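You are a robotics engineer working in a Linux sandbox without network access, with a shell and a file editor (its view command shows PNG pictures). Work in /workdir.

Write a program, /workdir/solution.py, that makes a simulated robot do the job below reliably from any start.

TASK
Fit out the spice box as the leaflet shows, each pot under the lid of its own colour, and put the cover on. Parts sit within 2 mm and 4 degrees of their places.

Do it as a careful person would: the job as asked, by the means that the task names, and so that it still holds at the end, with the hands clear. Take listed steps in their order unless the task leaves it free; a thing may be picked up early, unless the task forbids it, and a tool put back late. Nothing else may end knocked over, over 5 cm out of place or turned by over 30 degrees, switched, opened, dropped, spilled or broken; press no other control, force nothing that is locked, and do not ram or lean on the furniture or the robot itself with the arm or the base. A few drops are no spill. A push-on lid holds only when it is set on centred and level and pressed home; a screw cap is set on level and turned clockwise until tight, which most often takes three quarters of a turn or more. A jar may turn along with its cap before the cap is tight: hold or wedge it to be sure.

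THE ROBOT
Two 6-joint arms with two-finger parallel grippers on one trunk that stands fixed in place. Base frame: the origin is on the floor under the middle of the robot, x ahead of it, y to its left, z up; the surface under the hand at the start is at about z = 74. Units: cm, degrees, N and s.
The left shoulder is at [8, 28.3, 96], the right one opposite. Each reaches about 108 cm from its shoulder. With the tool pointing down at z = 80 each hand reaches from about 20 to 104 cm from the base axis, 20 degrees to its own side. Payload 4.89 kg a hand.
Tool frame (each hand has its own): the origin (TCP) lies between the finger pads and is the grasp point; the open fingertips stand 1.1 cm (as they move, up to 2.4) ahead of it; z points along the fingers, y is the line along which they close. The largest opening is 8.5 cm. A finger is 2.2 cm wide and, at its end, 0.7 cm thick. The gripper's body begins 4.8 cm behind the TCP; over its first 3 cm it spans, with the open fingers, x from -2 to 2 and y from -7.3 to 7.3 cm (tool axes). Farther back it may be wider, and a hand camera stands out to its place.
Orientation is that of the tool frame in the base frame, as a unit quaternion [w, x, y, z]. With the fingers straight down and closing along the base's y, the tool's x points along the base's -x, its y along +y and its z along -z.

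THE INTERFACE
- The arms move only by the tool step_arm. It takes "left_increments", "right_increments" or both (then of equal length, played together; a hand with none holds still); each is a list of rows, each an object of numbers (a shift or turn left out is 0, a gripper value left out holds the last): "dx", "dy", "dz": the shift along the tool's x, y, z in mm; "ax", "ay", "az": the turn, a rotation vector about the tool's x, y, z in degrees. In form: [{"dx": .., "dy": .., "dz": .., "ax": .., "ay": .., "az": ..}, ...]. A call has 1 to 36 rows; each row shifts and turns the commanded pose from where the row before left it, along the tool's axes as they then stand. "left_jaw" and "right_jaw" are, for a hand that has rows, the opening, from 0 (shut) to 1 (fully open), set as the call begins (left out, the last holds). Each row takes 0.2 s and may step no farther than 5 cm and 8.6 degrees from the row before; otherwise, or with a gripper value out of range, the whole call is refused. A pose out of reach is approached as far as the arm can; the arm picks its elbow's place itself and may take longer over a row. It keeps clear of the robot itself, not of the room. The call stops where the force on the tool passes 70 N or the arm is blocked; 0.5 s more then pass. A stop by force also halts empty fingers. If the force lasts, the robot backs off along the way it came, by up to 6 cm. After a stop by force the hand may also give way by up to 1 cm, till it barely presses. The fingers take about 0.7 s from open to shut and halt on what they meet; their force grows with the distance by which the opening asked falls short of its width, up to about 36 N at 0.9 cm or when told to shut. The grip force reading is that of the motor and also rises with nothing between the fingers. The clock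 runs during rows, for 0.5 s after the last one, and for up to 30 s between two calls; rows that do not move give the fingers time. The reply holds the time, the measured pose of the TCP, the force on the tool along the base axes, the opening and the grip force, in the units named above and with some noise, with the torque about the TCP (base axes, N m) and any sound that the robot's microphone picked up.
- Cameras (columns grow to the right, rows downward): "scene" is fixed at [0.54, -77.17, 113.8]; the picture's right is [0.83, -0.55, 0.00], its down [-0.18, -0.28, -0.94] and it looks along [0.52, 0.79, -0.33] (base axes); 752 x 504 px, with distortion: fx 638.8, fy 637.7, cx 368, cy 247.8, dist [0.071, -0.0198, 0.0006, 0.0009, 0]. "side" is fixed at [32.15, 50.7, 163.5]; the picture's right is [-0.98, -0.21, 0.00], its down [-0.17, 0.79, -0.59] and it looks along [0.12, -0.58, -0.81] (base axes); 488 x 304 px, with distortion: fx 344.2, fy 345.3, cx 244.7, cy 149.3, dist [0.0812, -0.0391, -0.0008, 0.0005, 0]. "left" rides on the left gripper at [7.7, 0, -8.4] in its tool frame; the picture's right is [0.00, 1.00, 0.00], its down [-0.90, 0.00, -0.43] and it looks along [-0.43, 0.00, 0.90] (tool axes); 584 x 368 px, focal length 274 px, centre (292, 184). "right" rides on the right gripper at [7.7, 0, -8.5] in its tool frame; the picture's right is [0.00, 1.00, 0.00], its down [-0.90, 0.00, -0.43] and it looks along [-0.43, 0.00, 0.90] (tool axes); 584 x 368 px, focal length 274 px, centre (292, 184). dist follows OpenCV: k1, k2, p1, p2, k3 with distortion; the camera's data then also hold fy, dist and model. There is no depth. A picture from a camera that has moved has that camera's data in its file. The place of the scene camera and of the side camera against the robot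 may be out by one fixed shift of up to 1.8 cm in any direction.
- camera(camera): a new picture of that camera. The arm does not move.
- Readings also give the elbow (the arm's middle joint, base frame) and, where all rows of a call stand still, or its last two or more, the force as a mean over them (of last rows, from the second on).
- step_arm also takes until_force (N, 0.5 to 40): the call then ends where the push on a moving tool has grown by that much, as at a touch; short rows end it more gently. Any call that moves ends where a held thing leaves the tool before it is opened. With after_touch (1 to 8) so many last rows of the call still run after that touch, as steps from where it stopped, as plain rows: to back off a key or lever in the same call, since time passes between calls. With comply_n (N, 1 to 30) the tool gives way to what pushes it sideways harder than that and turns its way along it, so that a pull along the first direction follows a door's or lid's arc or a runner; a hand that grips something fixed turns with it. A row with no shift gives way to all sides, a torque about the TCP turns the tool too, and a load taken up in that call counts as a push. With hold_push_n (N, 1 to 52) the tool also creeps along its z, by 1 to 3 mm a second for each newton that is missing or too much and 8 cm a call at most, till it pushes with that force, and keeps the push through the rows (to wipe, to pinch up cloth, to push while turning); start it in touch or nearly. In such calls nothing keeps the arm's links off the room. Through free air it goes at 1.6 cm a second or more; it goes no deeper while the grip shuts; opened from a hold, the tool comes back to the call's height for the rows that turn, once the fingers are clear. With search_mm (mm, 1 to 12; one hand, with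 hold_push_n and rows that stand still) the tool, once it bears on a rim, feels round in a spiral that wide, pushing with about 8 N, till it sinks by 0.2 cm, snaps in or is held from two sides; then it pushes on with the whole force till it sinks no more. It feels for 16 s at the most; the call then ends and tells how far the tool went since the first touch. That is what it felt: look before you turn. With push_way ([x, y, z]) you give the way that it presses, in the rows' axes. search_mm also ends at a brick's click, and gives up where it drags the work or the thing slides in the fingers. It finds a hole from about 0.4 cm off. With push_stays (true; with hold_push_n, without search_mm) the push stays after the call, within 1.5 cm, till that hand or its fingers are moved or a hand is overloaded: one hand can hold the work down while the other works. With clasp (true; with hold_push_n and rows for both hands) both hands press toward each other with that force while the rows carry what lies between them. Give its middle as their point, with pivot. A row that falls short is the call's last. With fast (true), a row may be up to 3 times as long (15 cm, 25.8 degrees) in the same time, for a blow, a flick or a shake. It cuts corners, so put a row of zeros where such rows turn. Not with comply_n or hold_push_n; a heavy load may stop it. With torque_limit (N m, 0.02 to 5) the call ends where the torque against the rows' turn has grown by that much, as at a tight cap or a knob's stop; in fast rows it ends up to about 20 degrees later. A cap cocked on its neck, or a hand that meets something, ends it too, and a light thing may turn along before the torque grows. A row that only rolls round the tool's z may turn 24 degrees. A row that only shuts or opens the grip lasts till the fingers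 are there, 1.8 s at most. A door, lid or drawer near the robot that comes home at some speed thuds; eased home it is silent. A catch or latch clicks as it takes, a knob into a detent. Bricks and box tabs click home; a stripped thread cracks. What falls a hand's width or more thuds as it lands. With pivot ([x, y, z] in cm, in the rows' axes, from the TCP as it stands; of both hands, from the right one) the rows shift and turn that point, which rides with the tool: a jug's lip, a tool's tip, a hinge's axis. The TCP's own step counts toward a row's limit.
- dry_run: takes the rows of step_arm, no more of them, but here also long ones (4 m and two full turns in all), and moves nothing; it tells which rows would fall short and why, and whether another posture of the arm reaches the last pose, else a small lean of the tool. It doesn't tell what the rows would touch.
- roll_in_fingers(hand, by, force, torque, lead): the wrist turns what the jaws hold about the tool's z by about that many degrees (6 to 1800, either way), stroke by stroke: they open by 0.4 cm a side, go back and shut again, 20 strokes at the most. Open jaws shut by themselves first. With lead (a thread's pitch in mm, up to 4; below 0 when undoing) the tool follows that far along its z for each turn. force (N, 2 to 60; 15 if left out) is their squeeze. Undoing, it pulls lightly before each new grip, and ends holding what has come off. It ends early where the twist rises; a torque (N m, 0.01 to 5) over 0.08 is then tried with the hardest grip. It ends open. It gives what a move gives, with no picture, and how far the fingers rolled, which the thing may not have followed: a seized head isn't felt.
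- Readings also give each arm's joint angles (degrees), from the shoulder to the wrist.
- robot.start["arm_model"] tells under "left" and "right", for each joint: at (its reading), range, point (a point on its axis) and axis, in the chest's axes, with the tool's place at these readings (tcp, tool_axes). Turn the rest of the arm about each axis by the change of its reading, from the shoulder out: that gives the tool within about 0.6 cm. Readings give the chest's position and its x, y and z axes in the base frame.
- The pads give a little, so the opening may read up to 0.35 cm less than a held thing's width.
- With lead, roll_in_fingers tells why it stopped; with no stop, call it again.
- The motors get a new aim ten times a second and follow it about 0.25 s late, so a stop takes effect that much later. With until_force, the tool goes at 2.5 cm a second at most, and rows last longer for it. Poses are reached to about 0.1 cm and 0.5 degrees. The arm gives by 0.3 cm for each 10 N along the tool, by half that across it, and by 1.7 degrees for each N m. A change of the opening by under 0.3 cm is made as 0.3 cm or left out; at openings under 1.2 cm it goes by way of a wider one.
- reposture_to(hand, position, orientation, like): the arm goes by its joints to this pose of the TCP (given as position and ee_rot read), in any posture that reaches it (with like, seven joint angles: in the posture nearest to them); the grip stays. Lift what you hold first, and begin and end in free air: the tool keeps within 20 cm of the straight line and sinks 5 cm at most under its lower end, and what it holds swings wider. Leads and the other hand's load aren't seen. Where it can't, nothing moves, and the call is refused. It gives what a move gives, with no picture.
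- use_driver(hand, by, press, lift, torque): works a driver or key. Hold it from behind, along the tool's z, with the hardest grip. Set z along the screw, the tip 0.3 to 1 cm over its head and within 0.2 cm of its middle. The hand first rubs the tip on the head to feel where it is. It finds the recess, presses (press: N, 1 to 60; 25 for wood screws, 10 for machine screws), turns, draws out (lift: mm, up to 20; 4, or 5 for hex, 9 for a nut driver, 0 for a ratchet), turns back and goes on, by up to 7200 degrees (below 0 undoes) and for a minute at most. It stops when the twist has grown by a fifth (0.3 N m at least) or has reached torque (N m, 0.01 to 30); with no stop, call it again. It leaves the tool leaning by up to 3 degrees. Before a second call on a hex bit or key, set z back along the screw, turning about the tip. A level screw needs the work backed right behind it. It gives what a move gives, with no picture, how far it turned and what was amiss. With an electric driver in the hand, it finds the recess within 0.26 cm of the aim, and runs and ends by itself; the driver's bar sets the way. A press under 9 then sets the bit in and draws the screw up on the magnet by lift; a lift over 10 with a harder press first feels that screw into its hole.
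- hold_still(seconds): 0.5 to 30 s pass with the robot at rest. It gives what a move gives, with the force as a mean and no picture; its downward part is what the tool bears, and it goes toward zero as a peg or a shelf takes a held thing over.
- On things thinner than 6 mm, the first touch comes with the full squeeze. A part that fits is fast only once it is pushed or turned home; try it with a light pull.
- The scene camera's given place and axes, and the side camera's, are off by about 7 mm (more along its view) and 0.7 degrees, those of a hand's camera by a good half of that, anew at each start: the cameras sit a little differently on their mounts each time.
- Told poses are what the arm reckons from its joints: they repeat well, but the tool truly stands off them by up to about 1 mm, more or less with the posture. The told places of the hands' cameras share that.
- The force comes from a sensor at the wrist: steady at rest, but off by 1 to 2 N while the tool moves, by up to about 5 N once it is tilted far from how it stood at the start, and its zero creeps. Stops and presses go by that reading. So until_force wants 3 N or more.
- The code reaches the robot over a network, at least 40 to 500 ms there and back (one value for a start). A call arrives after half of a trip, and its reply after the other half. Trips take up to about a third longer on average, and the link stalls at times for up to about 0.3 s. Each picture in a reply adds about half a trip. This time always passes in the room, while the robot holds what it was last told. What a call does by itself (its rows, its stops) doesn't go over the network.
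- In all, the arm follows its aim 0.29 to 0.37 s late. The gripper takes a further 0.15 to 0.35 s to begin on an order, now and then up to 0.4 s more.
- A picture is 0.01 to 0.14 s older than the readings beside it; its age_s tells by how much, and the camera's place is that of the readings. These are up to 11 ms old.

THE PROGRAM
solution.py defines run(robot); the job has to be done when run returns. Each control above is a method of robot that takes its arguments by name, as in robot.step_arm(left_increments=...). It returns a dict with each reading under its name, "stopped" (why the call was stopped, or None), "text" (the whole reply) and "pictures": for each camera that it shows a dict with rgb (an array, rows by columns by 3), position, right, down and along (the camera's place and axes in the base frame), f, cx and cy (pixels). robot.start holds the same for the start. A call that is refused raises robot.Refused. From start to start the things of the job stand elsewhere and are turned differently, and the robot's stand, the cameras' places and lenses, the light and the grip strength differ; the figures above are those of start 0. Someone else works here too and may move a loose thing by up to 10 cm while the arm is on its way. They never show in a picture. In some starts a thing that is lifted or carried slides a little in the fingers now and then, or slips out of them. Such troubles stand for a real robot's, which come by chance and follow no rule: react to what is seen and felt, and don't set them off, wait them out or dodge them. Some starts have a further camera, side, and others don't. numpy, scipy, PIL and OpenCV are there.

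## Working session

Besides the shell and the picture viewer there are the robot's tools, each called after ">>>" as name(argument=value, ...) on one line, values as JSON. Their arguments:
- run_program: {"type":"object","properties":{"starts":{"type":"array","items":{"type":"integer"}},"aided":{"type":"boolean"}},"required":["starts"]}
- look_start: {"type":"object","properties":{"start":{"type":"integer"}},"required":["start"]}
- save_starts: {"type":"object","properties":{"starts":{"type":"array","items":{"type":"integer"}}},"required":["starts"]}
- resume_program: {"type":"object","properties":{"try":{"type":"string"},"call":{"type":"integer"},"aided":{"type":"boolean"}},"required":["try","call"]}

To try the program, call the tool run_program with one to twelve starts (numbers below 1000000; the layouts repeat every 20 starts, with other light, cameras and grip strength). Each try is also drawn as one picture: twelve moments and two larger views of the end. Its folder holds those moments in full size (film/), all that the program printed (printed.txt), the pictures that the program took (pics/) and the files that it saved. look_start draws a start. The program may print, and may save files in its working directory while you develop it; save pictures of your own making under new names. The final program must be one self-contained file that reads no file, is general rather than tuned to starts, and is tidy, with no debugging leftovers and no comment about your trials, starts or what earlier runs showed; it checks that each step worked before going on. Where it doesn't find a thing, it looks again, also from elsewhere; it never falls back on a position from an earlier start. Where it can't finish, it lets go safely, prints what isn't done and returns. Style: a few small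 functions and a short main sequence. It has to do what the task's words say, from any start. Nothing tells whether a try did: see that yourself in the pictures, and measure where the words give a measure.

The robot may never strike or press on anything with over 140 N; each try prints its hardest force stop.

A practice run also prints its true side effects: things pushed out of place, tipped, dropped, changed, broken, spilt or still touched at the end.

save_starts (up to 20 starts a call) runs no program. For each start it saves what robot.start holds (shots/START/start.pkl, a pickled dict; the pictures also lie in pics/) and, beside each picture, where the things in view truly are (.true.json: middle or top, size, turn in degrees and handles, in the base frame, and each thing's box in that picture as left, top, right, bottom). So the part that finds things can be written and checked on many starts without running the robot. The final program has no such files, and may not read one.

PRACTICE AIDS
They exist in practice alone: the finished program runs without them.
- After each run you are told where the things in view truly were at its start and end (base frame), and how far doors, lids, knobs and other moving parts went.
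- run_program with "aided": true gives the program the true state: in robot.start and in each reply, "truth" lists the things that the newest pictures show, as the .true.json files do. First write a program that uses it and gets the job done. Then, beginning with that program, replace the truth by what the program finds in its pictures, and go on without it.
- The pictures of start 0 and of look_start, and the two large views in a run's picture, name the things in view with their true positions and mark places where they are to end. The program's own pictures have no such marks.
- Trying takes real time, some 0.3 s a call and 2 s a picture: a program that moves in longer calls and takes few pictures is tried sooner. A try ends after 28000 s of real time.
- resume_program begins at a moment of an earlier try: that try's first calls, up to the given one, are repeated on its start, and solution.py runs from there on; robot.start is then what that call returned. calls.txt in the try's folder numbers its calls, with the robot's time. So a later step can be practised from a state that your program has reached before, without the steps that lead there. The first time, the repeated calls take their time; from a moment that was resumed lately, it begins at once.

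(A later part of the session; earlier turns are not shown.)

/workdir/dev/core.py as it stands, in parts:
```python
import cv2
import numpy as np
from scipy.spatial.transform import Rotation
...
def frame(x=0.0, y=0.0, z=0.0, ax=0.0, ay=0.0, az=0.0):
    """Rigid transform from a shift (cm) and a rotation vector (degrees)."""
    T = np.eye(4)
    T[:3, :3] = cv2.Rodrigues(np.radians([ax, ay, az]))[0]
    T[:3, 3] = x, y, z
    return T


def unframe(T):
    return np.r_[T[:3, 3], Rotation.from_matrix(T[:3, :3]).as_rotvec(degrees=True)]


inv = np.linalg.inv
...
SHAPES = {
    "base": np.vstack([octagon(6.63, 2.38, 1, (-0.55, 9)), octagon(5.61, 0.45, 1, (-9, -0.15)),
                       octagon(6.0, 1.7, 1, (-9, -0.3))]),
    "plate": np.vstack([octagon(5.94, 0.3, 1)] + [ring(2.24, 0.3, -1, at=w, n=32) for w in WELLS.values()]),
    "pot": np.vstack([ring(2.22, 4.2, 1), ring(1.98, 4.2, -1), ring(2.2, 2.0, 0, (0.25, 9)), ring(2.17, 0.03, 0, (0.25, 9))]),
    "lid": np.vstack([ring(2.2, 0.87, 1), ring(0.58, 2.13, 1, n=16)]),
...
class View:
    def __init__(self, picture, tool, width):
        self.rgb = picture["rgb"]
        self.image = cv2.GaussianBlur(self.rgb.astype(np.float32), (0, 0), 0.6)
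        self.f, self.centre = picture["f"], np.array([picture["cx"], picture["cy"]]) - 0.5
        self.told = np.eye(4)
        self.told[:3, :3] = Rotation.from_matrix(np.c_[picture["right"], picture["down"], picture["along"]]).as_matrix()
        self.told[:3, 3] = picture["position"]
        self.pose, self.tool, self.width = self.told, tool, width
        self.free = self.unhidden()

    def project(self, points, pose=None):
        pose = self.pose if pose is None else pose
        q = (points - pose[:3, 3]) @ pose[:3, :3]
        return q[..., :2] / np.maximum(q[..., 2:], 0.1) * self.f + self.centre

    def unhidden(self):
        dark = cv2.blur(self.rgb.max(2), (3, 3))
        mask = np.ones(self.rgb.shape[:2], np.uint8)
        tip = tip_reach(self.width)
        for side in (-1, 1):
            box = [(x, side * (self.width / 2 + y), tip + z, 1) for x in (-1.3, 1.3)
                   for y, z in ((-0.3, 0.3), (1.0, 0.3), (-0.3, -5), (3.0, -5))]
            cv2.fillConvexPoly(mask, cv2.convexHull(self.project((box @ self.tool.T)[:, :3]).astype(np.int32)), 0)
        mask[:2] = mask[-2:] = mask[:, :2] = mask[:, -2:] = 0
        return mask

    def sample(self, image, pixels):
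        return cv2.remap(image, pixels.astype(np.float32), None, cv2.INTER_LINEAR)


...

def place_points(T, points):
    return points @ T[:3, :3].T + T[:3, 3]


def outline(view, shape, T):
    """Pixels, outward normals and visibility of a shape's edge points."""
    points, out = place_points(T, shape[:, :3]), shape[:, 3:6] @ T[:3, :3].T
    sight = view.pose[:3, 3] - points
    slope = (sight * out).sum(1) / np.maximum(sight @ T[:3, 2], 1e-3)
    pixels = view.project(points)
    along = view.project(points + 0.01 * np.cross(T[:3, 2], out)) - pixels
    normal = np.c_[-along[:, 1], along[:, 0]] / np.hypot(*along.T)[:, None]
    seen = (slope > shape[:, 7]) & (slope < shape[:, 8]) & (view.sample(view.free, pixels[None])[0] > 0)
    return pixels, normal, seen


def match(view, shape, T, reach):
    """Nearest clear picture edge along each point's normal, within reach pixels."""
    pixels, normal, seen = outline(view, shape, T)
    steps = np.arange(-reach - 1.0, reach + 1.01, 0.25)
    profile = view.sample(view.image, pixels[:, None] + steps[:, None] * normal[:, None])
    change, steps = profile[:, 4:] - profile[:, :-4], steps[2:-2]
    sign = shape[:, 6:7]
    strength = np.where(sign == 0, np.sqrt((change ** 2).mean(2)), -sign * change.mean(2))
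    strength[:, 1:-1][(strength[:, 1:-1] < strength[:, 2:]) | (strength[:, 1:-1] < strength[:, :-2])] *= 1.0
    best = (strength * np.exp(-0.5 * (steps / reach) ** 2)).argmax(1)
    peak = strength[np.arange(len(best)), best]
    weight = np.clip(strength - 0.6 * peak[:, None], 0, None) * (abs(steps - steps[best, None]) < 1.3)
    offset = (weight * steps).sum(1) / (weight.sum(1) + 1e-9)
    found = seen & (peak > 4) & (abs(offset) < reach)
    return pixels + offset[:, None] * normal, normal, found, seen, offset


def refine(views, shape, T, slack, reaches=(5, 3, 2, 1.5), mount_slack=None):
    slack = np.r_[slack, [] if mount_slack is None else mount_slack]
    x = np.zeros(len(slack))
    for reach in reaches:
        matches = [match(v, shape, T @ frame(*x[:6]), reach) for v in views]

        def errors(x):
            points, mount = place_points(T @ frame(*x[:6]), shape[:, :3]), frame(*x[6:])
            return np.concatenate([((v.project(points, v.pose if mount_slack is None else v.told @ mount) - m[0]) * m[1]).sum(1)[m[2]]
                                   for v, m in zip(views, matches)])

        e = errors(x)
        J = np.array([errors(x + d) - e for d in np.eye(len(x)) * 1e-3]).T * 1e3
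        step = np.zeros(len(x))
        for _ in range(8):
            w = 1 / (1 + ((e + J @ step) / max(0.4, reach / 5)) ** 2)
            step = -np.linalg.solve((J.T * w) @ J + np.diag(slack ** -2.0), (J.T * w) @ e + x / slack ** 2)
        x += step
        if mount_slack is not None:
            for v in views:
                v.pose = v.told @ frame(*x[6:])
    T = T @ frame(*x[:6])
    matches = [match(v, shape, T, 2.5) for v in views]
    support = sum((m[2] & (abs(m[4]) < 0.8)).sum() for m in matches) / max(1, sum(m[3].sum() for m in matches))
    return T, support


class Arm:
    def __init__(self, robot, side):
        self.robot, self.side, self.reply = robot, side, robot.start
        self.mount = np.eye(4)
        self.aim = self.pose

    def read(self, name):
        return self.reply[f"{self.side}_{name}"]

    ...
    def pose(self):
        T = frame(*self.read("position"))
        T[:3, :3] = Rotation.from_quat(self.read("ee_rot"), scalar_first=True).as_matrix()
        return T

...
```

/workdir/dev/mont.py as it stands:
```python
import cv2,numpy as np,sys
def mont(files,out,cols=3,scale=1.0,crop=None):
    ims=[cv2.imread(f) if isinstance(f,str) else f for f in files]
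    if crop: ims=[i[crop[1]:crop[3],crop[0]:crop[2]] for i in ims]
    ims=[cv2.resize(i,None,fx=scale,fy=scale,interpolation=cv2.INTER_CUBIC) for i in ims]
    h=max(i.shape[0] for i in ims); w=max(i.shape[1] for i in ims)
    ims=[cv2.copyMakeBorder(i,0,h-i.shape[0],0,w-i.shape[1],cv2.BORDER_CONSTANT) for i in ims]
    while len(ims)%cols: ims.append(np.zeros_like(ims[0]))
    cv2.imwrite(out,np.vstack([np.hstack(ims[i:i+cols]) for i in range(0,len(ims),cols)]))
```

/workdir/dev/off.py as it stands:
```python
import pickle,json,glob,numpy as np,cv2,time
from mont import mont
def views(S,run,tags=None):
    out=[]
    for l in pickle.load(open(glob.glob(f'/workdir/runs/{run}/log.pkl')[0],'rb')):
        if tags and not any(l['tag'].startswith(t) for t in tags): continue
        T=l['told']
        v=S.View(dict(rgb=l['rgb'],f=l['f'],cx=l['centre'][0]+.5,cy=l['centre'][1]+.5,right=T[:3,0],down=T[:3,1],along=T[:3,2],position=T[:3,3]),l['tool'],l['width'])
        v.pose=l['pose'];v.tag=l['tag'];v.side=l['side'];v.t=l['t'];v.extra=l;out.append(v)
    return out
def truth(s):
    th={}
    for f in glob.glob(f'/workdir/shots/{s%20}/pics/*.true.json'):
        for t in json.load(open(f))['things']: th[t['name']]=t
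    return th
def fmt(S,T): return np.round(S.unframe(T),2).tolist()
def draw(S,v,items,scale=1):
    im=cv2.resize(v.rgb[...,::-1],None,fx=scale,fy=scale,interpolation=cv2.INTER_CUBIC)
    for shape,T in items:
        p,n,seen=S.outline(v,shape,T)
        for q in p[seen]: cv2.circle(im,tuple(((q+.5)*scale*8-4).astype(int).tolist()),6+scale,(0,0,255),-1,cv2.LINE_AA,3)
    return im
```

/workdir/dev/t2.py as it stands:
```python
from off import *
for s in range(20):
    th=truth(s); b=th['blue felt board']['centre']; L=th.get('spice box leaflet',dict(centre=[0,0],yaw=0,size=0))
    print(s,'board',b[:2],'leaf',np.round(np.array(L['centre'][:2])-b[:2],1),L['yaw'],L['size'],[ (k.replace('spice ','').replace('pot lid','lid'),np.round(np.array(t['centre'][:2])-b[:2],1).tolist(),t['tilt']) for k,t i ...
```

```bash
cd /workdir/dev; sed -i "s/t\['tilt'\]/t.get('tilt',0)/g" t2.py; python3 t2.py | tail -14
```

```text
0 board [46.5, 0.0] leaf [36.4 -6. ] -96.0 [42.0, 19.3, 26.5] [('green lid', [-11.2, -37.8], 25)]
1 board [66.5, 0.0] leaf [-66.5   0. ] 0 0 [('red pot', [13.3, -14.2], 0), ('red lid', [15.0, 28.5], 0), ('blue lid', [-9.4, -37.6], 29)]
2 board [51.5, 5.0] leaf [34.3  2.5] -86.0 [42.0, 19.3, 26.5] [('green pot', [16.9, -3.4], 26), ('blue lid', [-8.4, -38.1], 21), ('box cover', [13.8, -33.5], 5)]
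3 board [46.5, -5.0] leaf [33.2 -0.5] -81.0 [42.0, 19.3, 26.5] [('well plate', [8.6, 37.5], 7), ('red pot', [15.8, 3.1], 0), ('blue pot', [-12.8, 37.9], 26)]
4 board [51.5, 5.0] leaf [30.5 11.9] -81.0 [42.0, 19.3, 26.5] [('box cover', [14.7, -31.2], 7)]
5 board [46.5, -10.0] leaf [35.4  2.9] -86.0 [42.0, 19.3, 26.5] [('green pot', [-2.7, 38.8], 16), ('blue pot', [13.3, 7.5], 0)]
6 board [71.5, -5.0] leaf [-71.5   5. ] 0 0 [('white lid', [-11.6, 39.3], 0), ('box cover', [11.9, -31.2], 6)]Traceback (most recent call last):
  File "/workdir/dev/t2.py", line 4, in <module>
    print(s,'board',b[:2],'leaf',np.round(np.array(L['centre'][:2])-b[:2],1),L['yaw'],L['size'],[ (k.replace('spice ','').replace('pot lid','lid'),np.round(np.array(t['centre'][:2])-b[:2],1).tolist(),t.get('tilt',0)) for k,t in th.items() if (t.get('tilt',0)>2 or t['foot_top_z'][0]<74.5 or t['centre'][0]-b[0]>13) and ('pot' in k or 'plate' in k or 'cover' in k)])
                                                                                                                                                                                                                                                                        ~^^^^^^^^^^^^^^
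KeyError: 'foot_top_z'
```

```bash
cd /workdir/dev; sed -i "s/t\['foot_top_z'\]/t.get('foot_top_z',[75])/g; s/range(20)/range(7,20)/" t2.py; python3 t2.py; python3 -c "
from off import *
print(truth(7))" | head -c 1500
```

```text
7 board [76.5, 0.0] leaf [-76.5   0. ] 0 0 [('red lid', [15.5, 16.9], 0), ('green pot', [15.5, 26.8], 0), ('blue lid', [-16.6, -19.9], 29)]
8 board [46.5, 0.0] leaf [37.1 -1.2] -91.0 [42.0, 19.3, 26.5] [('red pot', [-16.9, -18.8], 27), ('white pot', [15.2, 4.7], 0)]
9 board [51.5, -5.0] leaf [ 33.1 -11. ] -105.0 [42.0, 19.3, 26.5] [('well plate', [13.7, 33.5], 0), ('red pot', [14.1, -13.4], 0)]
10 board [46.5, 0.0] leaf [34.7 12.5] -75.0 [42.0, 19.3, 26.5] [('red lid', [14.4, 7.9], 0), ('green lid', [13.4, -8.7], 0)]
11 board [46.5, 10.0] leaf [32.9  1.7] -90.0 [42.0, 19.3, 26.5] [('well plate', [13.3, 27.4], 0), ('red pot', [15.2, 3.7], 0), ('blue lid', [-16.6, -36.0], 31)]
12 board [56.5, 10.0] leaf [33.9 -0.6] -97.0 [42.0, 19.3, 26.5] [('well plate', [15.0, 30.1], 0), ('blue lid', [13.3, -10.6], 0), ('box cover', [12.7, -33.2], 5)]
13 board [76.5, 0.0] leaf [-76.5   0. ] 0 0 [('well plate', [6.0, 37.5], 7), ('green lid', [-10.7, -37.6], 28), ('blue pot', [-17.0, 7.6], 24), ('white lid', [-9.5, 39.0], 5)]
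14 board [56.5, 5.0] leaf [31.2 -2.5] -83.0 [42.0, 19.3, 26.5] [('well plate', [14.2, 30.8], 0), ('red lid', [-4.7, 38.6], 17), ('green lid', [-10.4, -37.6], 28)]
15 board [66.5, 0.0] leaf [31.2  5.4] -93.0 [42.0, 19.3, 26.5] [('red lid', [-8.7, 38.6], 17)]
16 board [56.5, -5.0] leaf [33.3 -9.3] -76.0 [42.0, 19.3, 26.5] [('green pot', [-17.0, -0.2], 25), ('blue pot', [-12.2, 38.0], 24)]
17 board [71.5, -5.0] leaf [-71.5   5. ] 0 0 [('white lid', [-15.0, 37.9], 23)]
18 board [51.5, 10.0] leaf [35.4 -9.9] -110.0 [42.0, 19.3, 26.5] [('blue lid', [-15.7, -37.9], 23)]
19 board [51.5, -5.0] leaf [ 33.  -12.8] -84.0 [42.0, 19.3, 26.5] [('blue pot', [5.1, 38.7], 17), ('blue lid', [15.6, -13.3], 0)]
{'well plate': {'name': 'well plate', 'centre': [76.8, 34.9, 76.5], 'size': [11.9, 11.9, 3.3], 'yaw': -9.0, 'tilt': 0, 'foot_top_z': [74.9, 78.2], 'box': [236, 135, 336, 227]}, 'red spice pot': {'name': 'red spice pot', 'centre': [61.3, -27.9, 77.0], 'size': [4.4, 4.4, 4.2], 'yaw': -51.0, 'tilt': 0, 'foot_top_z': [74.9, 79.1]}, 'red pot lid': {'name': 'red pot lid', 'centre': [92.0, 16.9, 76.0], 'size': [4.4, 4.4, 2.2], 'yaw': -24.0, 'tilt': 0, 'foot_top_z': [74.9, 77.1]}, 'green spice pot': {'name': 'green spice pot', 'centre': [92.0, 26.8, 77.0], 'size': [4.4, 4.4, 4.2], 'yaw': 120.0, 'tilt': 0, 'foot_top_z': [74.9, 79.1], 'box': [211, 263, 247, 306]}, 'green pot lid': {'name': 'green pot lid', 'centre': [62.8, -35.2, 76.0], 'size': [4.4, 4.4, 2.2], 'yaw': -74.0, 'tilt': 0, 'foot_top_z': [74.9, 77.1]}, 'blue spice pot': {'name': 'blue spice pot', 'centre': [61.1, -5.0, 77.0], 'size': [4.4, 4.4, 4.2], 'yaw': 56.0, 'tilt': 0, 'foot_top_z': [74.9, 79.1]}, 'blue pot lid': {'name': 'blue pot lid', 'centre': [59.9, -19.9, 75.8], 'size': [4.4, 4.4, 2.2], 'yaw': 62.0, 'tilt': 29, 'foot_top_z':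 [73.4, 78.3]}, 'white spice pot': {'name': 'white spice pot', 'centre': [79.9, -15.0, 77.0], 'size': [4.4, 4.4, 4.2], 'yaw': 164.0, 'tilt': 0, 'foot_top_z': [74.9, 79.1]}, 'white pot lid': {'name': 'white pot lid', 'centre': [83.0, 11.7, 76.0], 'size': [4.4, 4.4, 2.2], 'yaw': -9.0, 'tilt': 0, 'foot_top_z': [74.9, 77.1], 'box': [99, 213, 133, 240]}, 'spice box cover': {'name': 'spice box cover
```

```bash
cd /workdir/dev; python3 - <<'E'
s=open('core.py').read()
s=s.replace('''    strength[:, 1:-1][(strength[:, 1:-1] < strength[:, 2:]) | (strength[:, 1:-1] < strength[:, :-2])] *= 1.0
''','')
old=s[s.index('def place_points'):s.index('def match')]
new='''def place_points(T, points):
    return points @ np.swapaxes(T[..., :3, :3], -1, -2) + T[..., None, :3, 3]


def outline(view, shape, T):
    """Pixels, outward normals and visibility of a shape's edge points, for one pose or a stack of poses."""
    local = (inv(view.pose) @ T).astype(np.float32)
    points, out = shape[:, :3].astype(np.float32), shape[:, 3:6].astype(np.float32)
    sight = inv(local)[..., None, :3, 3] - points
    slope = (sight * out).sum(-1) / np.maximum(sight[..., 2], 1e-3)
    pixels = view.pixels(place_points(local, points))
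    along = view.pixels(place_points(local, points + np.float32(0.02) * np.cross(np.float32([0, 0, 1]), out))) - pixels
    normal = along[..., ::-1] * np.float32([-1, 1]) / (np.hypot(along[..., :1], along[..., 1:]) + 1e-9)
    seen = (slope > shape[:, 7]) & (slope < shape[:, 8]) & (view.sample(view.free, pixels) > 0)
    return pixels, normal, seen


'''
s=s.replace(old,new)
old=s[s.index('    def project'):s.index('    def unhidden')]
new='''    def pixels(self, local):
        return local[..., :2] / np.maximum(local[..., 2:], 0.1) * self.f + self.centre

    def project(self, points, pose=None):
        return self.pixels(place_points(inv(self.pose if pose is None else pose), points))

    @functools.cached_property
    def grain(self):
        """Direction of the edge near each pixel, as a doubled angle whose length is its clearness."""
        gx, gy = (cv2.Sobel(self.image, -1, *d, scale=1 / 8) for d in ((1, 0), (0, 1)))
        tensor = cv2.GaussianBlur(np.dstack([(gx * gx - gy * gy).mean(2), (2 * gx * gy).mean(2), (gx * gx + gy * gy).mean(2)]), (0, 0), 1.5)
        return tensor[..., :2] / (tensor[..., 2:] + 9)

'''
s=s.replace(old,new)
s=s.replace('import cv2\n','import functools\n\nimport cv2\n',1)
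s=s.replace('''np.array([picture["cx"], picture["cy"]]) - 0.5''','''np.float32([picture["cx"], picture["cy"]]) - 0.5''').replace('picture["f"], np','float(picture["f"]), np')
s=s.replace('''        return cv2.remap(image, pixels.astype(np.float32), None, cv2.INTER_LINEAR)
''','''        values = cv2.remap(image, pixels.astype(np.float32).reshape(-1, *pixels.shape[-2:]), None, cv2.INTER_LINEAR)
        return values.reshape(pixels.shape[:-1] + image.shape[2:])
''')
open('core.py','w').write(s)
E
cat > srch.py <<'E'


BOARD_TOP = 74.9


def likeness(views, shape, poses):
    """How well the edges in the pictures run along the shape's outline, for each of the poses."""
    total, count = np.zeros((2, len(poses)))
    for view in views:
        centre = view.project(poses[:, :3, 3])
        within = np.flatnonzero((abs(centre / view.centre - 1) < 1.2).all(1))
        for some in np.array_split(within, len(within) // 4000 + 1) if len(within) else []:
            pixels, normal, seen = outline(view, shape, poses[some])
            (c, s), (x, y) = np.moveaxis(view.sample(view.grain, pixels), -1, 0), np.moveaxis(normal, -1, 0)
            total[some] += ((c * (x * x - y * y) + s * 2 * x * y) * seen).sum(1)
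            count[some] += seen.sum(1)
    return total / (count + 0.5 * len(shape))


def grid(centre, reach, step, turns):
    x, y, z = (c + np.arange(-(r // step), r // step + 1) * step for c, r in zip(centre, reach))
    spots = np.stack(np.meshgrid(x, y, z), -1).reshape(-1, 3)
    poses = np.tile(turns, (len(spots), 1, 1))
    poses[:, :3, 3] += np.repeat(spots, len(turns), 0)
    return poses


def search(views, kind, centre, reach, most):
    """Poses of the parts of one kind within reach (x, y) of centre, each with its support, best first."""
    shape, is_round = SHAPES[kind], kind in ("pot", "lid")
    sparse = shape[::2 if is_round else 3]
    turns = [frame(az=a) for a in ([0] if is_round else range(-45, 45, 10))]
    poses = grid([*centre[:2], BOARD_TOP - 0.2], [*reach, 0], 0.4 if is_round else 0.7, turns)
    scores, found = likeness(views, sparse, poses), []
    for _ in range(most):
        T = poses[scores.argmax()]
        scores[np.hypot(*(poses[:, :2, 3] - T[:2, 3]).T) < 2.5] = -1
        tilts = [frame(az=a) @ frame(ay=t) @ frame(az=-a) for a in range(0, 360, 45) for t in ((13, 26) if is_round else (6,))]
        top = frame(z=shape[0, 2])
        near = grid(T[:3, 3], (0.9, 0.9, 0.5), 0.4, [top @ tilt @ frame(az=unframe(T)[5]) @ inv(top) for tilt in [np.eye(4)] + tilts])
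        T = near[likeness(views, sparse, near).argmax()]
        T, support = refine(views, shape, T, [1, 1, 1, 10, 10, 10])
        found.append((T, support, likeness(views, shape, T[None])[0]))
    return sorted(found, key=lambda f: -f[1])
E
cat core.py srch.py > lib.py
cat > t3.py <<'E'
import lib as S,sys,pickle
from off import *
np.set_printoptions(precision=2,suppress=True,linewidth=200)
CAL={}
for s in range(20,30):
    vs=views(S,f'006_start{s}'); th=truth(s)
    t0=time.time()
    f=S.search([vs[0]],'base',(63,0),(22,20),4)
    print(s,'over',[(fmt(S,T)[:3],round(a,2),round(b,2)) for T,a,b in f],th['spice box base']['centre'],round(time.time()-t0,1))
    B0=f[0][0]
    for side in ('right','left'):
        cal=[v for v in vs if v.side==side and v.tag=='cal']
        B=S.search(cal[:1],'base',B0[:3,3],(4,4),1)[0][0]
        B=S.frame(*B[:2,3],74.9,az=S.unframe(B)[5])
        B,sp=S.refine(cal,S.SHAPES['base'],B,[1,1,1,1,1,5],(8,6,4,3,2,2,1.5),[.5]*6)
        CAL[s,side]=(B,np.linalg.inv(cal[0].told)@cal[0].pose)
        print('  ',side,fmt(S,B),round(sp,2),fmt(S,CAL[s,side][1]))
pickle.dump(CAL,open('CAL.pkl','wb'))
E
python3 t3.py
```

```text
20 over [([48.63, 0.19, 75.81], np.float64(1.0), np.float64(0.49)), ([84.14, -2.39, 74.49], np.float64(0.29), np.float64(0.22)), ([81.68, -1.37, 74.59], np.float64(0.22), np.float64(0.36)), ([79.65, -18.61, 74.58], np.float64(0.14), np.float64(0.22))] [48.5, 0.0, 76.4] 0.3
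   right [48.4, -0.01, 74.94, -0.04, 0.13, 0.07] 0.81 [-0.13, -0.31, 0.36, 0.15, -0.19, -0.1]
   left [48.85, 0.45, 75.02, -0.02, -0.86, -0.04] 0.6 [0.26, 0.11, -0.78, 0.42, -0.37, -0.22]
21 over [([68.55, -0.18, 74.98], np.float64(0.99), np.float64(0.5)), ([69.11, -0.62, 73.81], np.float64(0.67), np.float64(0.48)), ([68.58, 0.65, 74.33], np.float64(0.37), np.float64(0.43)), ([68.02, -0.21, 74.76], np.float64(0.26), np.float64(0.39))] [68.5, 0.0, 76.4] 0.3
   right [68.64, -0.14, 74.98, 0.02, -0.14, -0.05] 0.85 [0.02, 0.18, -0.44, 0.22, -0.13, -0.1]
   left [68.63, -0.1, 74.92, 0.03, -0.16, -0.32] 0.86 [0.27, 0.24, 0.33, 0.03, -0.21, 0.36]
22 over [([53.66, 4.88, 76.09], np.float64(1.0), np.float64(0.51)), ([54.53, 5.27, 74.39], np.float64(0.43), np.float64(0.45)), ([54.16, 6.17, 74.65], np.float64(0.38), np.float64(0.39)), ([84.33, -3.92, 74.1], np.float64(0.12), np.float64(0.28))] [53.5, 5.0, 76.4] 0.3
   right [53.63, 5.09, 75.01, 0.02, -0.13, 0.19] 0.78 [0.16, -0.21, 0.63, 0.2, -0.05, 0.11]
   left [53.62, 5.06, 74.88, -0.03, -0.3, 0.29] 0.81 [0.35, 0.01, -0.53, 0.04, -0.11, 0.06]
23 over [([48.04, -4.75, 74.94], np.float64(0.97), np.float64(0.47)), ([76.21, -2.92, 74.22], np.float64(0.34), np.float64(0.36)), ([77.88, -19.46, 74.59], np.float64(0.32), np.float64(0.24)), ([75.03, -1.64, 74.88], np.float64(0.3), np.float64(0.29))] [48.5, -5.0, 76.4] 0.3
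   right [48.48, -4.79, 74.98, 0.18, -0.07, -0.14] 0.83 [0.13, 0.3, -0.03, -0.15, -0.19, 0.13]
   left [48.49, -4.84, 74.86, -0.07, -0.07, 0.44] 0.84 [-0.58, 0.3, -0.37, 0.59, 0.47, -0.38]
24 over [([53.13, 4.62, 74.89], np.float64(1.0), np.float64(0.52)), ([54.77, 4.69, 74.62], np.float64(0.49), np.float64(0.32)), ([79.19, 2.93, 75.22], np.float64(0.39), np.float64(0.23)), ([80.32, 4.52, 75.21], np.float64(0.31), np.float64(0.21))] [53.5, 5.0, 76.4] 0.3
   right [53.1, 4.47, 74.72, 0.26, 0.93, -0.2] 0.63 [-0.41, 0.06, 0.02, 0.13, 0.18, 0.08]
   left [53.6, 4.94, 74.88, 0.01, -0.05, 0.07] 0.88 [-0.04, -0.7, -0.28, 0.01, -0.15, 0.06]
25 over [([48.68, -9.78, 76.5], np.float64(0.9), np.float64(0.41)), ([57.2, 18.19, 73.84], np.float64(0.36), np.float64(0.32)), ([82.69, -4.53, 73.56], np.float64(0.31), np.float64(0.38)), ([80.79, -4.15, 74.34], np.float64(0.27), np.float64(0.37))] [48.5, -10.0, 76.4] 0.3
   right [48.96, -9.7, 75.03, 0.08, 0.74, 0.14] 0.47 [-0.5, -0.44, -0.36, -0.25, 0.74, -0.2]
   left [48.56, -10.1, 74.84, -0.02, 0.07, -0.05] 0.81 [0.13, 0.57, -0.41, 0.44, 0.19, 0.12]
26 over [([73.45, -4.73, 75.0], np.float64(0.87), np.float64(0.45)), ([73.43, -4.74, 75.01], np.float64(0.87), np.float64(0.45)), ([73.4, -5.43, 75.07], np.float64(0.5), np.float64(0.39)), ([61.26, -5.24, 75.36], np.float64(0.27), np.float64(0.1))] [73.5, -5.0, 76.4] 0.3
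   right [73.41, -5.11, 75.0, -0.03, -0.19, 0.24] 0.8 [-0.26, 0.24, -0.07, 0.24, -0.19, -0.31]
   left [73.42, -5.1, 74.8, -0.1, -0.01, 0.34] 0.86 [-0.01, 0.25, 0.64, 0.21, 0.27, -0.18]
27 over [([78.47, 0.08, 74.45], np.float64(0.87), np.float64(0.44)), ([79.63, 0.07, 74.47], np.float64(0.68), np.float64(0.42)), ([78.77, 0.81, 74.51], np.float64(0.64), np.float64(0.39)), ([76.77, 0.02, 74.7], np.float64(0.51), np.float64(0.32))] [78.5, 0.0, 76.4] 0.3
   right [78.52, -0.13, 74.89, 0.04, -0.11, -0.28] 0.91 [-0.14, 0.46, -0.56, 0.2, -0.2, -0.12]
   left [78.5, -0.1, 74.83, 0.11, -0.2, -0.01] 0.91 [0.07, 0.26, 0.07, 0.51, -0.04, 0.3]
28 over [([48.73, 0.35, 75.47], np.float64(0.98), np.float64(0.49)), ([84.45, 1.62, 73.99], np.float64(0.31), np.float64(0.22)), ([81.73, 3.82, 74.34], np.float64(0.27), np.float64(0.3)), ([79.92, -14.92, 75.35], np.float64(0.27), np.float64(0.24))] [48.5, 0.0, 76.4] 0.3
   right [48.46, 0.08, 74.93, 0.08, -0.11, -0.33] 0.8 [-0.23, -0.28, -0.19, -0.18, -0.16, 0.12]
   left [48.46, 0.05, 74.84, 0.03, -0.09, -0.49] 0.83 [-0.21, -0.32, -0.06, 0.2, 0.24, 0.35]
29 over [([53.19, -5.07, 74.45], np.float64(0.99), np.float64(0.48)), ([83.63, -13.27, 74.79], np.float64(0.33), np.float64(0.37)), ([83.21, -12.36, 74.43], np.float64(0.32), np.float64(0.37)), ([84.4, 1.01, 74.41], np.float64(0.25), np.float64(0.28))] [53.5, -5.0, 76.4] 0.3
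   right [53.36, -5.07, 75.03, 0.1, 0.03, -0.1] 0.8 [-0.1, 0.37, -0.86, 0.07, -0.01, 0.38]
   left [53.46, -5.07, 74.87, -0.0, -0.31, -0.24] 0.81 [-0.07, 0.36, -0.1, -0.19, 0.25, 0.19]
```

```bash
cd /workdir/dev; python3 - <<'E'
s=open('core.py').read()
old=s[s.index('def refine'):s.index('class Arm')]
new='''def refine(views, shape, T, slack, reaches=(5, 3, 2, 1.5)):
    """Fit the shape's pose to the views; with twelve slacks, the camera's seat on the hand too. Gives pose and support."""
    slack, cameras = np.array(slack, float), [v.pose for v in views]
    x = np.zeros(len(slack))

    def errors(x):
        points, seat = place_points(T @ frame(*x[:6]), shape[:, :3]), frame(*x[6:])
        return np.concatenate([((v.project(points, camera @ seat) - edge) * normal).sum(1)[found]
                               for v, camera, (edge, normal, found, *_) in zip(views, cameras, matches)])

    for reach in reaches:
        matches = [match(v, shape, T @ frame(*x[:6]), reach) for v in views]
        e, step = errors(x), np.zeros(len(x))
        J = np.array([errors(x + d) - e for d in np.eye(len(x)) * 1e-3]).T * 1e3
        for _ in range(8):
            w = 1 / (1 + ((e + J @ step) / max(0.4, reach / 5)) ** 2)
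            step = -np.linalg.solve((J.T * w) @ J + np.diag(slack ** -2), (J.T * w) @ e + x / slack ** 2)
        x += step
        for v, camera in zip(views, cameras):
            v.pose = camera @ frame(*x[6:])
    T = T @ frame(*x[:6])
    matches = [match(v, shape, T, 2.5) for v in views]
    near = sum((found & (abs(offset) < 0.8)).sum() for _, _, found, _, offset in matches)
    return T, near / max(0.3 * len(shape), sum(m[3].sum() for m in matches))


'''
s=s.replace(old,new)
open('core.py','w').write(s)
E
cat >> srch.py <<'E'


def calibrate_views(views, near):
    spots = [search([v], "base", near, (3, 3), 2)[0][0] for v in views]
    system = np.vstack([np.c_[-v.pose[:3, :3], np.eye(3)] for v in views] + [np.eye(6)[5]])
    shift, place = np.linalg.lstsq(system, np.r_[np.ravel([T[:3, 3] for T in spots]), BOARD_TOP], rcond=None)[0].reshape(2, 3)
    for v in views:
        v.pose = v.pose @ frame(*shift)
    T = frame(*place, az=np.median([unframe(T)[5] for T in spots]))
    return refine(views, SHAPES["base"], T, [1, 1, 1, 1, 1, 5] + [0.5] * 6, (5, 4, 3, 2, 2, 1.5))
E
cat core.py srch.py > lib.py
cat > t3.py <<'E'
import lib as S,sys,pickle
from off import *
np.set_printoptions(precision=2,suppress=True,linewidth=200)
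CAL={}
for s in range(20,30):
    vs=views(S,f'006_start{s}'); th=truth(s)
    t0=time.time()
    f=S.search([vs[0]],'base',(63,0),(22,20),4)
    B0=f[0][0]
    for side in ('right','left'):
        cal=[v for v in vs if v.side==side and v.tag=='cal']
        B,sp=S.calibrate_views(cal,B0[:3,3])
        CAL[s,side]=(B,np.linalg.inv(cal[0].told)@cal[0].pose)
        print(s,side,fmt(S,B),round(sp,2),fmt(S,CAL[s,side][1]),round(time.time()-t0,1))
pickle.dump(CAL,open('CAL.pkl','wb'))
E
python3 t3.py
```

```text
20 right [48.4, -0.01, 74.93, -0.04, 0.12, 0.07] 0.81 [-0.13, -0.32, 0.37, 0.14, -0.19, -0.1] 0.5
20 left [48.44, 0.09, 74.89, 0.1, 0.01, -0.12] 0.85 [-0.14, -0.15, -0.77, 0.77, -0.29, -0.17] 0.7
21 right [68.64, -0.14, 74.98, 0.02, -0.14, -0.04] 0.85 [0.02, 0.18, -0.44, 0.22, -0.13, -0.1] 0.5
21 left [68.63, -0.1, 74.92, 0.03, -0.16, -0.33] 0.86 [0.27, 0.24, 0.33, 0.03, -0.22, 0.36] 0.7
22 right [53.63, 5.09, 75.01, 0.01, -0.13, 0.17] 0.78 [0.17, -0.21, 0.63, 0.2, -0.06, 0.12] 0.5
22 left [53.62, 5.06, 74.88, -0.03, -0.3, 0.29] 0.81 [0.35, 0.01, -0.54, 0.04, -0.12, 0.07] 0.7
23 right [48.48, -4.79, 74.98, 0.18, -0.08, -0.13] 0.83 [0.13, 0.3, -0.03, -0.15, -0.18, 0.13] 0.5
23 left [48.49, -4.84, 74.86, -0.07, -0.07, 0.44] 0.84 [-0.58, 0.3, -0.37, 0.59, 0.48, -0.38] 0.7
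24 right [53.59, 4.91, 74.92, 0.03, -0.07, -0.42] 0.88 [0.09, 0.52, -0.08, 0.04, 0.06, 0.32] 0.5
24 left [53.6, 4.94, 74.88, 0.01, -0.06, 0.07] 0.88 [-0.05, -0.71, -0.28, -0.01, -0.14, 0.07] 0.7
25 right [48.56, -10.1, 74.95, 0.03, 0.13, -0.22] 0.79 [-0.18, -0.36, 0.99, 0.07, 0.01, 0.04] 0.5
25 left [48.56, -10.1, 74.85, -0.03, 0.07, -0.06] 0.81 [0.13, 0.58, -0.42, 0.47, 0.18, 0.13] 0.7
26 right [73.41, -5.11, 75.0, -0.03, -0.19, 0.24] 0.8 [-0.26, 0.24, -0.07, 0.24, -0.19, -0.31] 0.5
26 left [73.42, -5.1, 74.8, -0.1, -0.01, 0.34] 0.86 [-0.01, 0.25, 0.64, 0.21, 0.27, -0.18] 0.7
27 right [78.52, -0.13, 74.89, 0.05, -0.1, -0.29] 0.91 [-0.14, 0.46, -0.56, 0.21, -0.19, -0.11] 0.5
27 left [78.5, -0.1, 74.83, 0.11, -0.2, -0.01] 0.91 [0.07, 0.26, 0.07, 0.51, -0.04, 0.3] 0.7
28 right [48.46, 0.08, 74.93, 0.08, -0.12, -0.32] 0.8 [-0.24, -0.28, -0.19, -0.18, -0.16, 0.12] 0.5
28 left [48.46, 0.05, 74.84, 0.03, -0.1, -0.49] 0.83 [-0.21, -0.32, -0.06, 0.2, 0.24, 0.35] 0.7
29 right [53.36, -5.07, 75.03, 0.1, 0.02, -0.1] 0.8 [-0.1, 0.37, -0.87, 0.08, -0.01, 0.38] 0.5
29 left [53.86, -5.42, 74.96, 0.74, -0.99, -0.24] 0.56 [-0.42, 0.64, -0.08, -0.45, 0.21, 0.25] 0.7
```

```bash
cd /workdir/dev; cat > t4.py <<'E'
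import lib as S,sys,pickle
from off import *
np.set_printoptions(precision=2,suppress=True,linewidth=200)
for s,side in ((29,'left'),(25,'right'),(22,'right')):
    vs=views(S,f'006_start{s}'); c=truth(s)['spice box base']['centre']
    cal=[v for v in vs if v.side==side and v.tag=='cal']; ims=[]
    for v in cal:
        f=S.search([v],'base',c,(3,3),4); print(s,[(fmt(S,T),round(float(a),2)) for T,a,b in f][:2])
        ims.append(draw(S,v,[(S.SHAPES['base'],f[0][0])]))
    if s==29: mont(ims,'/workdir/pics/a.png',cols=3)
E
python3 t4.py
```

```text
29 [([53.0, -5.12, 74.8, -0.03, 0.15, -0.02], 0.86), ([52.46, -4.63, 74.58, -3.55, -3.9, 9.06], 0.27)]
29 [([53.43, -7.22, 74.59, -0.07, -0.15, -0.16], 0.52), ([53.46, -3.43, 74.47, -4.19, -0.75, -0.97], 0.48)]
29 [([53.68, -5.06, 74.44, -0.4, 3.79, 0.54], 0.71), ([55.13, -5.09, 74.52, -0.06, 0.01, -0.09], 0.55)]
29 [([53.36, -4.77, 74.57, -0.01, 0.08, -0.2], 0.83), ([53.36, -6.71, 74.49, 7.53, -1.09, 2.52], 0.5)]
29 [([53.03, -5.09, 74.73, -0.38, -0.51, -0.02], 0.68), ([52.92, -6.62, 74.37, 5.64, -1.45, -1.98], 0.44)]
25 [([49.01, -10.16, 75.59, 11.46, 1.65, 3.54], 0.46), ([49.19, -8.25, 73.73, -10.59, -8.83, 14.06], 0.26)]
25 [([49.19, -10.37, 74.96, -2.89, 0.44, -1.19], 0.62), ([49.24, -11.47, 74.73, 9.11, -3.28, 3.42], 0.42)]
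25 [([48.67, -9.98, 75.86, 1.69, 3.09, -0.83], 0.59), ([49.73, -8.28, 74.67, -2.7, -0.38, -0.78], 0.44)]
25 [([48.83, -9.79, 74.96, 2.83, 1.82, 0.31], 0.69), ([48.37, -8.34, 75.93, -1.97, -0.29, -0.51], 0.54)]
25 [([48.91, -10.29, 75.09, -9.53, -8.97, -4.46], 0.32), ([46.85, -9.58, 74.86, -6.6, -3.19, -42.07], 0.24)]
22 [([53.87, 4.95, 75.69, 0.03, -0.82, 0.28], 0.85), ([54.66, 6.53, 74.38, -6.28, -0.99, 12.54], 0.21)]
22 [([53.62, 4.7, 75.3, 6.13, -2.67, 3.14], 0.55), ([53.65, 2.89, 75.41, 6.89, 2.32, 3.28], 0.42)]
22 [([53.97, 4.96, 75.57, 0.42, 3.38, 1.38], 0.7), ([54.03, 4.55, 74.93, 3.4, -3.34, 1.94], 0.62)]
22 [([53.77, 6.81, 75.55, -5.42, -1.39, -1.39], 0.45), ([53.7, 4.97, 75.5, -5.23, -3.03, 1.31], 0.41)]
22 [([53.72, 5.14, 75.1, -0.74, -1.79, 0.11], 0.67), ([54.3, 6.69, 74.81, -9.62, -1.99, 17.71], 0.24)]
```

View /workdir/pics/a.png

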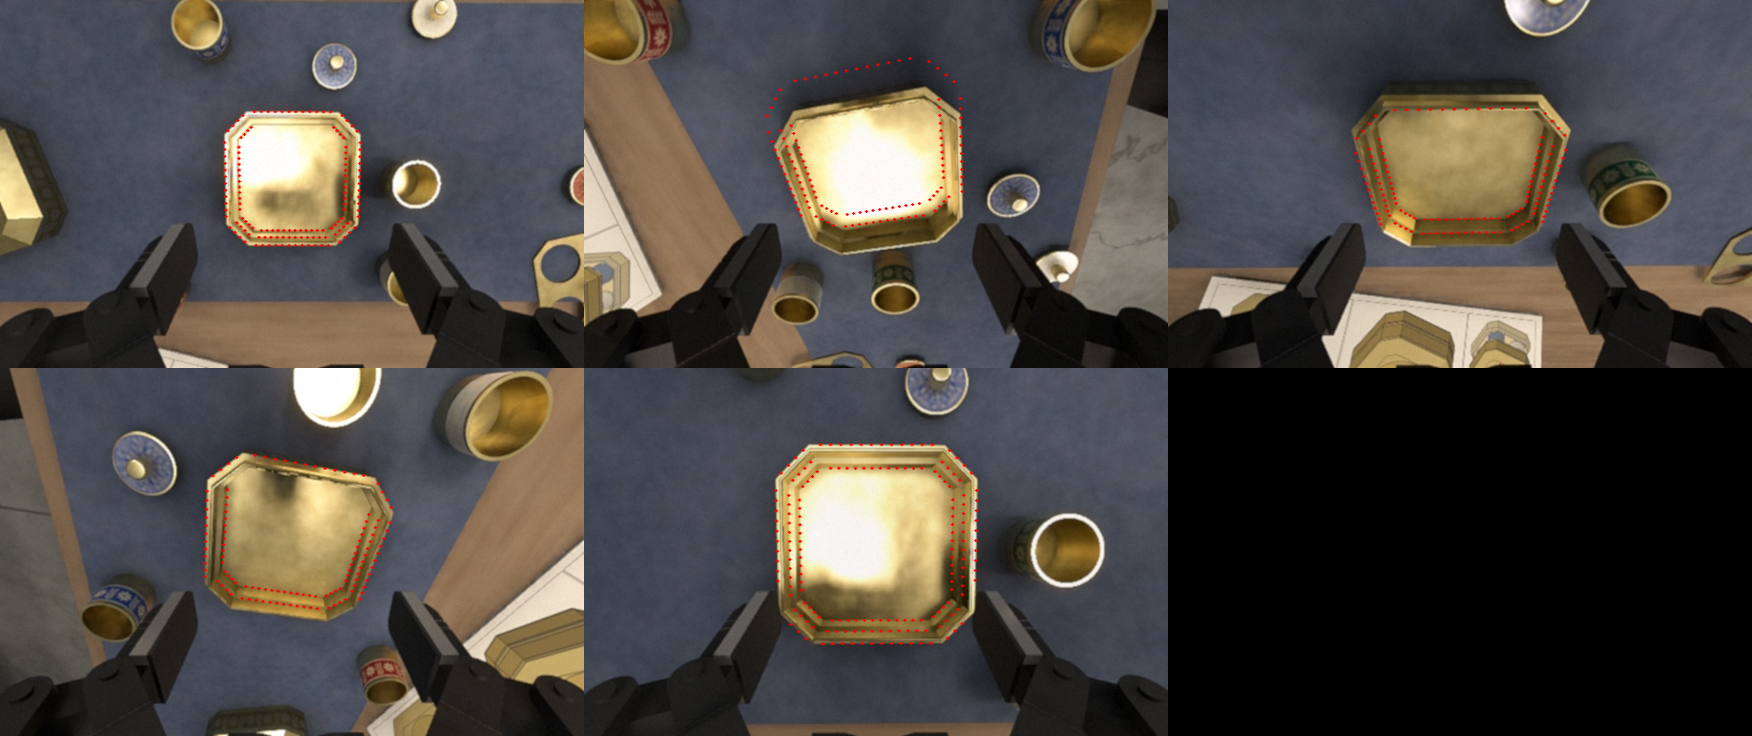

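```bash
cd /workdir/dev; python3 - <<'E'
s=open('srch.py').read()
s=s[:s.index('def search')]
s+='''def search(views, kind, centre, reach, most):
    """Poses of the parts of one kind within reach (x, y) of centre, each with its support, best first."""
    shape, is_round = SHAPES[kind], kind in ("pot", "lid")
    sparse, top = shape[::2 if is_round else 3], frame(z=shape[0, 2])
    turns = [frame(az=a) for a in ([0] if is_round else range(-40, 50, 10))]
    leans = [top @ frame(az=a) @ frame(ay=t) @ frame(az=-a) @ inv(top)
             for a in range(0, 360, 45) for t in {"pot": (13, 26), "lid": (13, 26), "base": ()}.get(kind, (6,))]
    poses = grid([*centre[:2], BOARD_TOP - 0.2], [*reach, 0], 0.4 if is_round else 0.5, turns)
    scores, found = likeness(views, sparse, poses), []
    for _ in range(most):
        T = poses[scores.argmax()]
        scores[np.hypot(*(poses[:, :2, 3] - T[:2, 3]).T) < 1.6] = -1
        near = grid(T[:3, 3], (0.9, 0.9, 0.9), 0.4, [lean @ frame(az=unframe(T)[5]) for lean in [np.eye(4)] + leans])
        found.append(refine(views, shape, near[likeness(views, sparse, near).argmax()], [1, 1, 1, 10, 10, 10]))
    return sorted(found, key=lambda f: -f[1])
'''
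open('srch.py','w').write(s)
E
cat core.py srch.py > lib.py
cat > t3.py <<'E'
import lib as S,sys,pickle
from off import *
np.set_printoptions(precision=2,suppress=True,linewidth=200)
CAL={}
for s in range(20,30):
    vs=views(S,f'006_start{s}'); th=truth(s)
    t0=time.time()
    f=S.search([vs[0]],'base',(63,0),(22,20),4)
    B0=f[0][0]
    for side in ('right','left'):
        cal=[v for v in vs if v.side==side and v.tag=='cal']; cal=[cal[i] for i in (0,4,2,1,3)]
        f=S.search(cal[:1],'base',B0[:3,3],(12,12),5); B=f[0][0]; M=np.eye(4); sps=[f[0][1]]
        B=S.frame(*B[:3,3],az=S.unframe(B)[5])
        for i in range(1,5):
            cal[i].pose=cal[i].told@M
            B,sp=S.refine(cal[:i+1],S.SHAPES['base'],B,[1,1,1,.3,.3,5]+[.5]*6,(8,6,4,3,2,1.5)); M=np.linalg.inv(cal[0].told)@cal[0].pose; sps.append(sp)
        CAL[s,side]=(B,M)
        print(s,side,fmt(S,B),np.array(sps),fmt(S,CAL[s,side][1]),round(time.time()-t0,1))
pickle.dump(CAL,open('CAL.pkl','wb'))
E
python3 t3.py
```

```text
20 right [48.4, -0.01, 74.93, -0.03, 0.13, 0.09] [0.85 0.74 0.8  0.81 0.81] [-0.13, -0.31, 0.37, 0.15, -0.2, -0.12] 1.0
20 left [48.44, 0.09, 74.89, 0.07, 0.03, -0.01] [0.93 0.8  0.84 0.85 0.85] [-0.13, -0.13, -0.77, 0.81, -0.31, -0.29] 1.3
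21 right [68.64, -0.14, 74.98, -0.0, -0.15, 0.0] [0.85 0.76 0.82 0.84 0.85] [0.03, 0.19, -0.44, 0.24, -0.14, -0.16] 0.9
21 left [68.63, -0.1, 74.92, 0.07, -0.18, -0.58] [0.91 0.78 0.83 0.85 0.87] [0.27, 0.24, 0.33, 0.03, -0.24, 0.62] 1.3
22 right [53.63, 5.09, 75.01, 0.05, -0.13, 0.06] [0.85 0.73 0.78 0.78 0.78] [0.17, -0.21, 0.63, 0.2, -0.06, 0.24] 0.9
22 left [53.62, 5.06, 74.88, -0.02, -0.3, 0.29] [0.9  0.79 0.82 0.81 0.81] [0.35, 0.01, -0.54, 0.04, -0.13, 0.06] 1.2
23 right [48.48, -4.79, 74.98, 0.19, -0.06, -0.21] [0.87 0.76 0.82 0.83 0.83] [0.14, 0.3, -0.03, -0.15, -0.21, 0.2] 0.9
23 left [48.49, -4.84, 74.87, -0.1, -0.02, 0.75] [0.9  0.77 0.82 0.82 0.84] [-0.59, 0.33, -0.38, 0.64, 0.53, -0.69] 1.2
24 right [53.59, 4.91, 74.92, 0.05, -0.06, -0.58] [0.87 0.78 0.84 0.86 0.88] [0.09, 0.52, -0.08, 0.04, 0.06, 0.49] 0.9
24 left [53.6, 4.94, 74.88, -0.01, -0.09, 0.07] [0.92 0.79 0.84 0.87 0.88] [-0.04, -0.71, -0.28, -0.01, -0.15, 0.07] 1.3
25 right [48.87, -9.71, 76.28, -0.1, -0.32, -0.33] [0.86 0.75 0.72 0.72 0.6 ] [0.19, -0.03, -0.32, -0.14, 0.03, 0.18] 0.9
25 left [48.56, -10.1, 74.85, -0.02, 0.1, -0.17] [0.85 0.75 0.8  0.8  0.81] [0.12, 0.6, -0.42, 0.5, 0.2, 0.25] 1.3
26 right [73.41, -5.11, 75.01, -0.11, -0.18, 0.45] [0.91 0.78 0.82 0.81 0.81] [-0.25, 0.25, -0.08, 0.25, -0.2, -0.54] 1.0
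26 left [73.42, -5.1, 74.8, -0.09, 0.03, 0.43] [0.99 0.87 0.88 0.87 0.86] [-0.01, 0.26, 0.64, 0.24, 0.29, -0.27] 1.4
27 right [78.52, -0.13, 74.9, 0.07, -0.1, -0.27] [0.97 0.93 0.93 0.93 0.91] [-0.13, 0.47, -0.57, 0.23, -0.21, -0.14] 1.0
27 left [78.5, -0.1, 74.84, 0.11, -0.21, -0.05] [1.   0.94 0.94 0.91 0.91] [0.07, 0.27, 0.06, 0.53, -0.04, 0.34] 1.4
28 right [48.46, 0.08, 74.93, 0.11, -0.15, -0.46] [0.79 0.75 0.79 0.8  0.8 ] [-0.23, -0.29, -0.19, -0.2, -0.18, 0.27] 1.0
28 left [48.46, 0.05, 74.84, 0.07, -0.1, -0.69] [0.89 0.79 0.83 0.83 0.83] [-0.22, -0.32, -0.06, 0.2, 0.25, 0.57] 1.4
29 right [53.36, -5.07, 75.03, 0.1, 0.03, -0.28] [0.85 0.71 0.77 0.78 0.8 ] [-0.1, 0.38, -0.87, 0.09, -0.02, 0.57] 0.9
29 left [53.46, -5.07, 74.87, -0.0, -0.3, -0.28] [0.85 0.76 0.8  0.8  0.81] [-0.08, 0.36, -0.1, -0.19, 0.27, 0.24] 1.3
```

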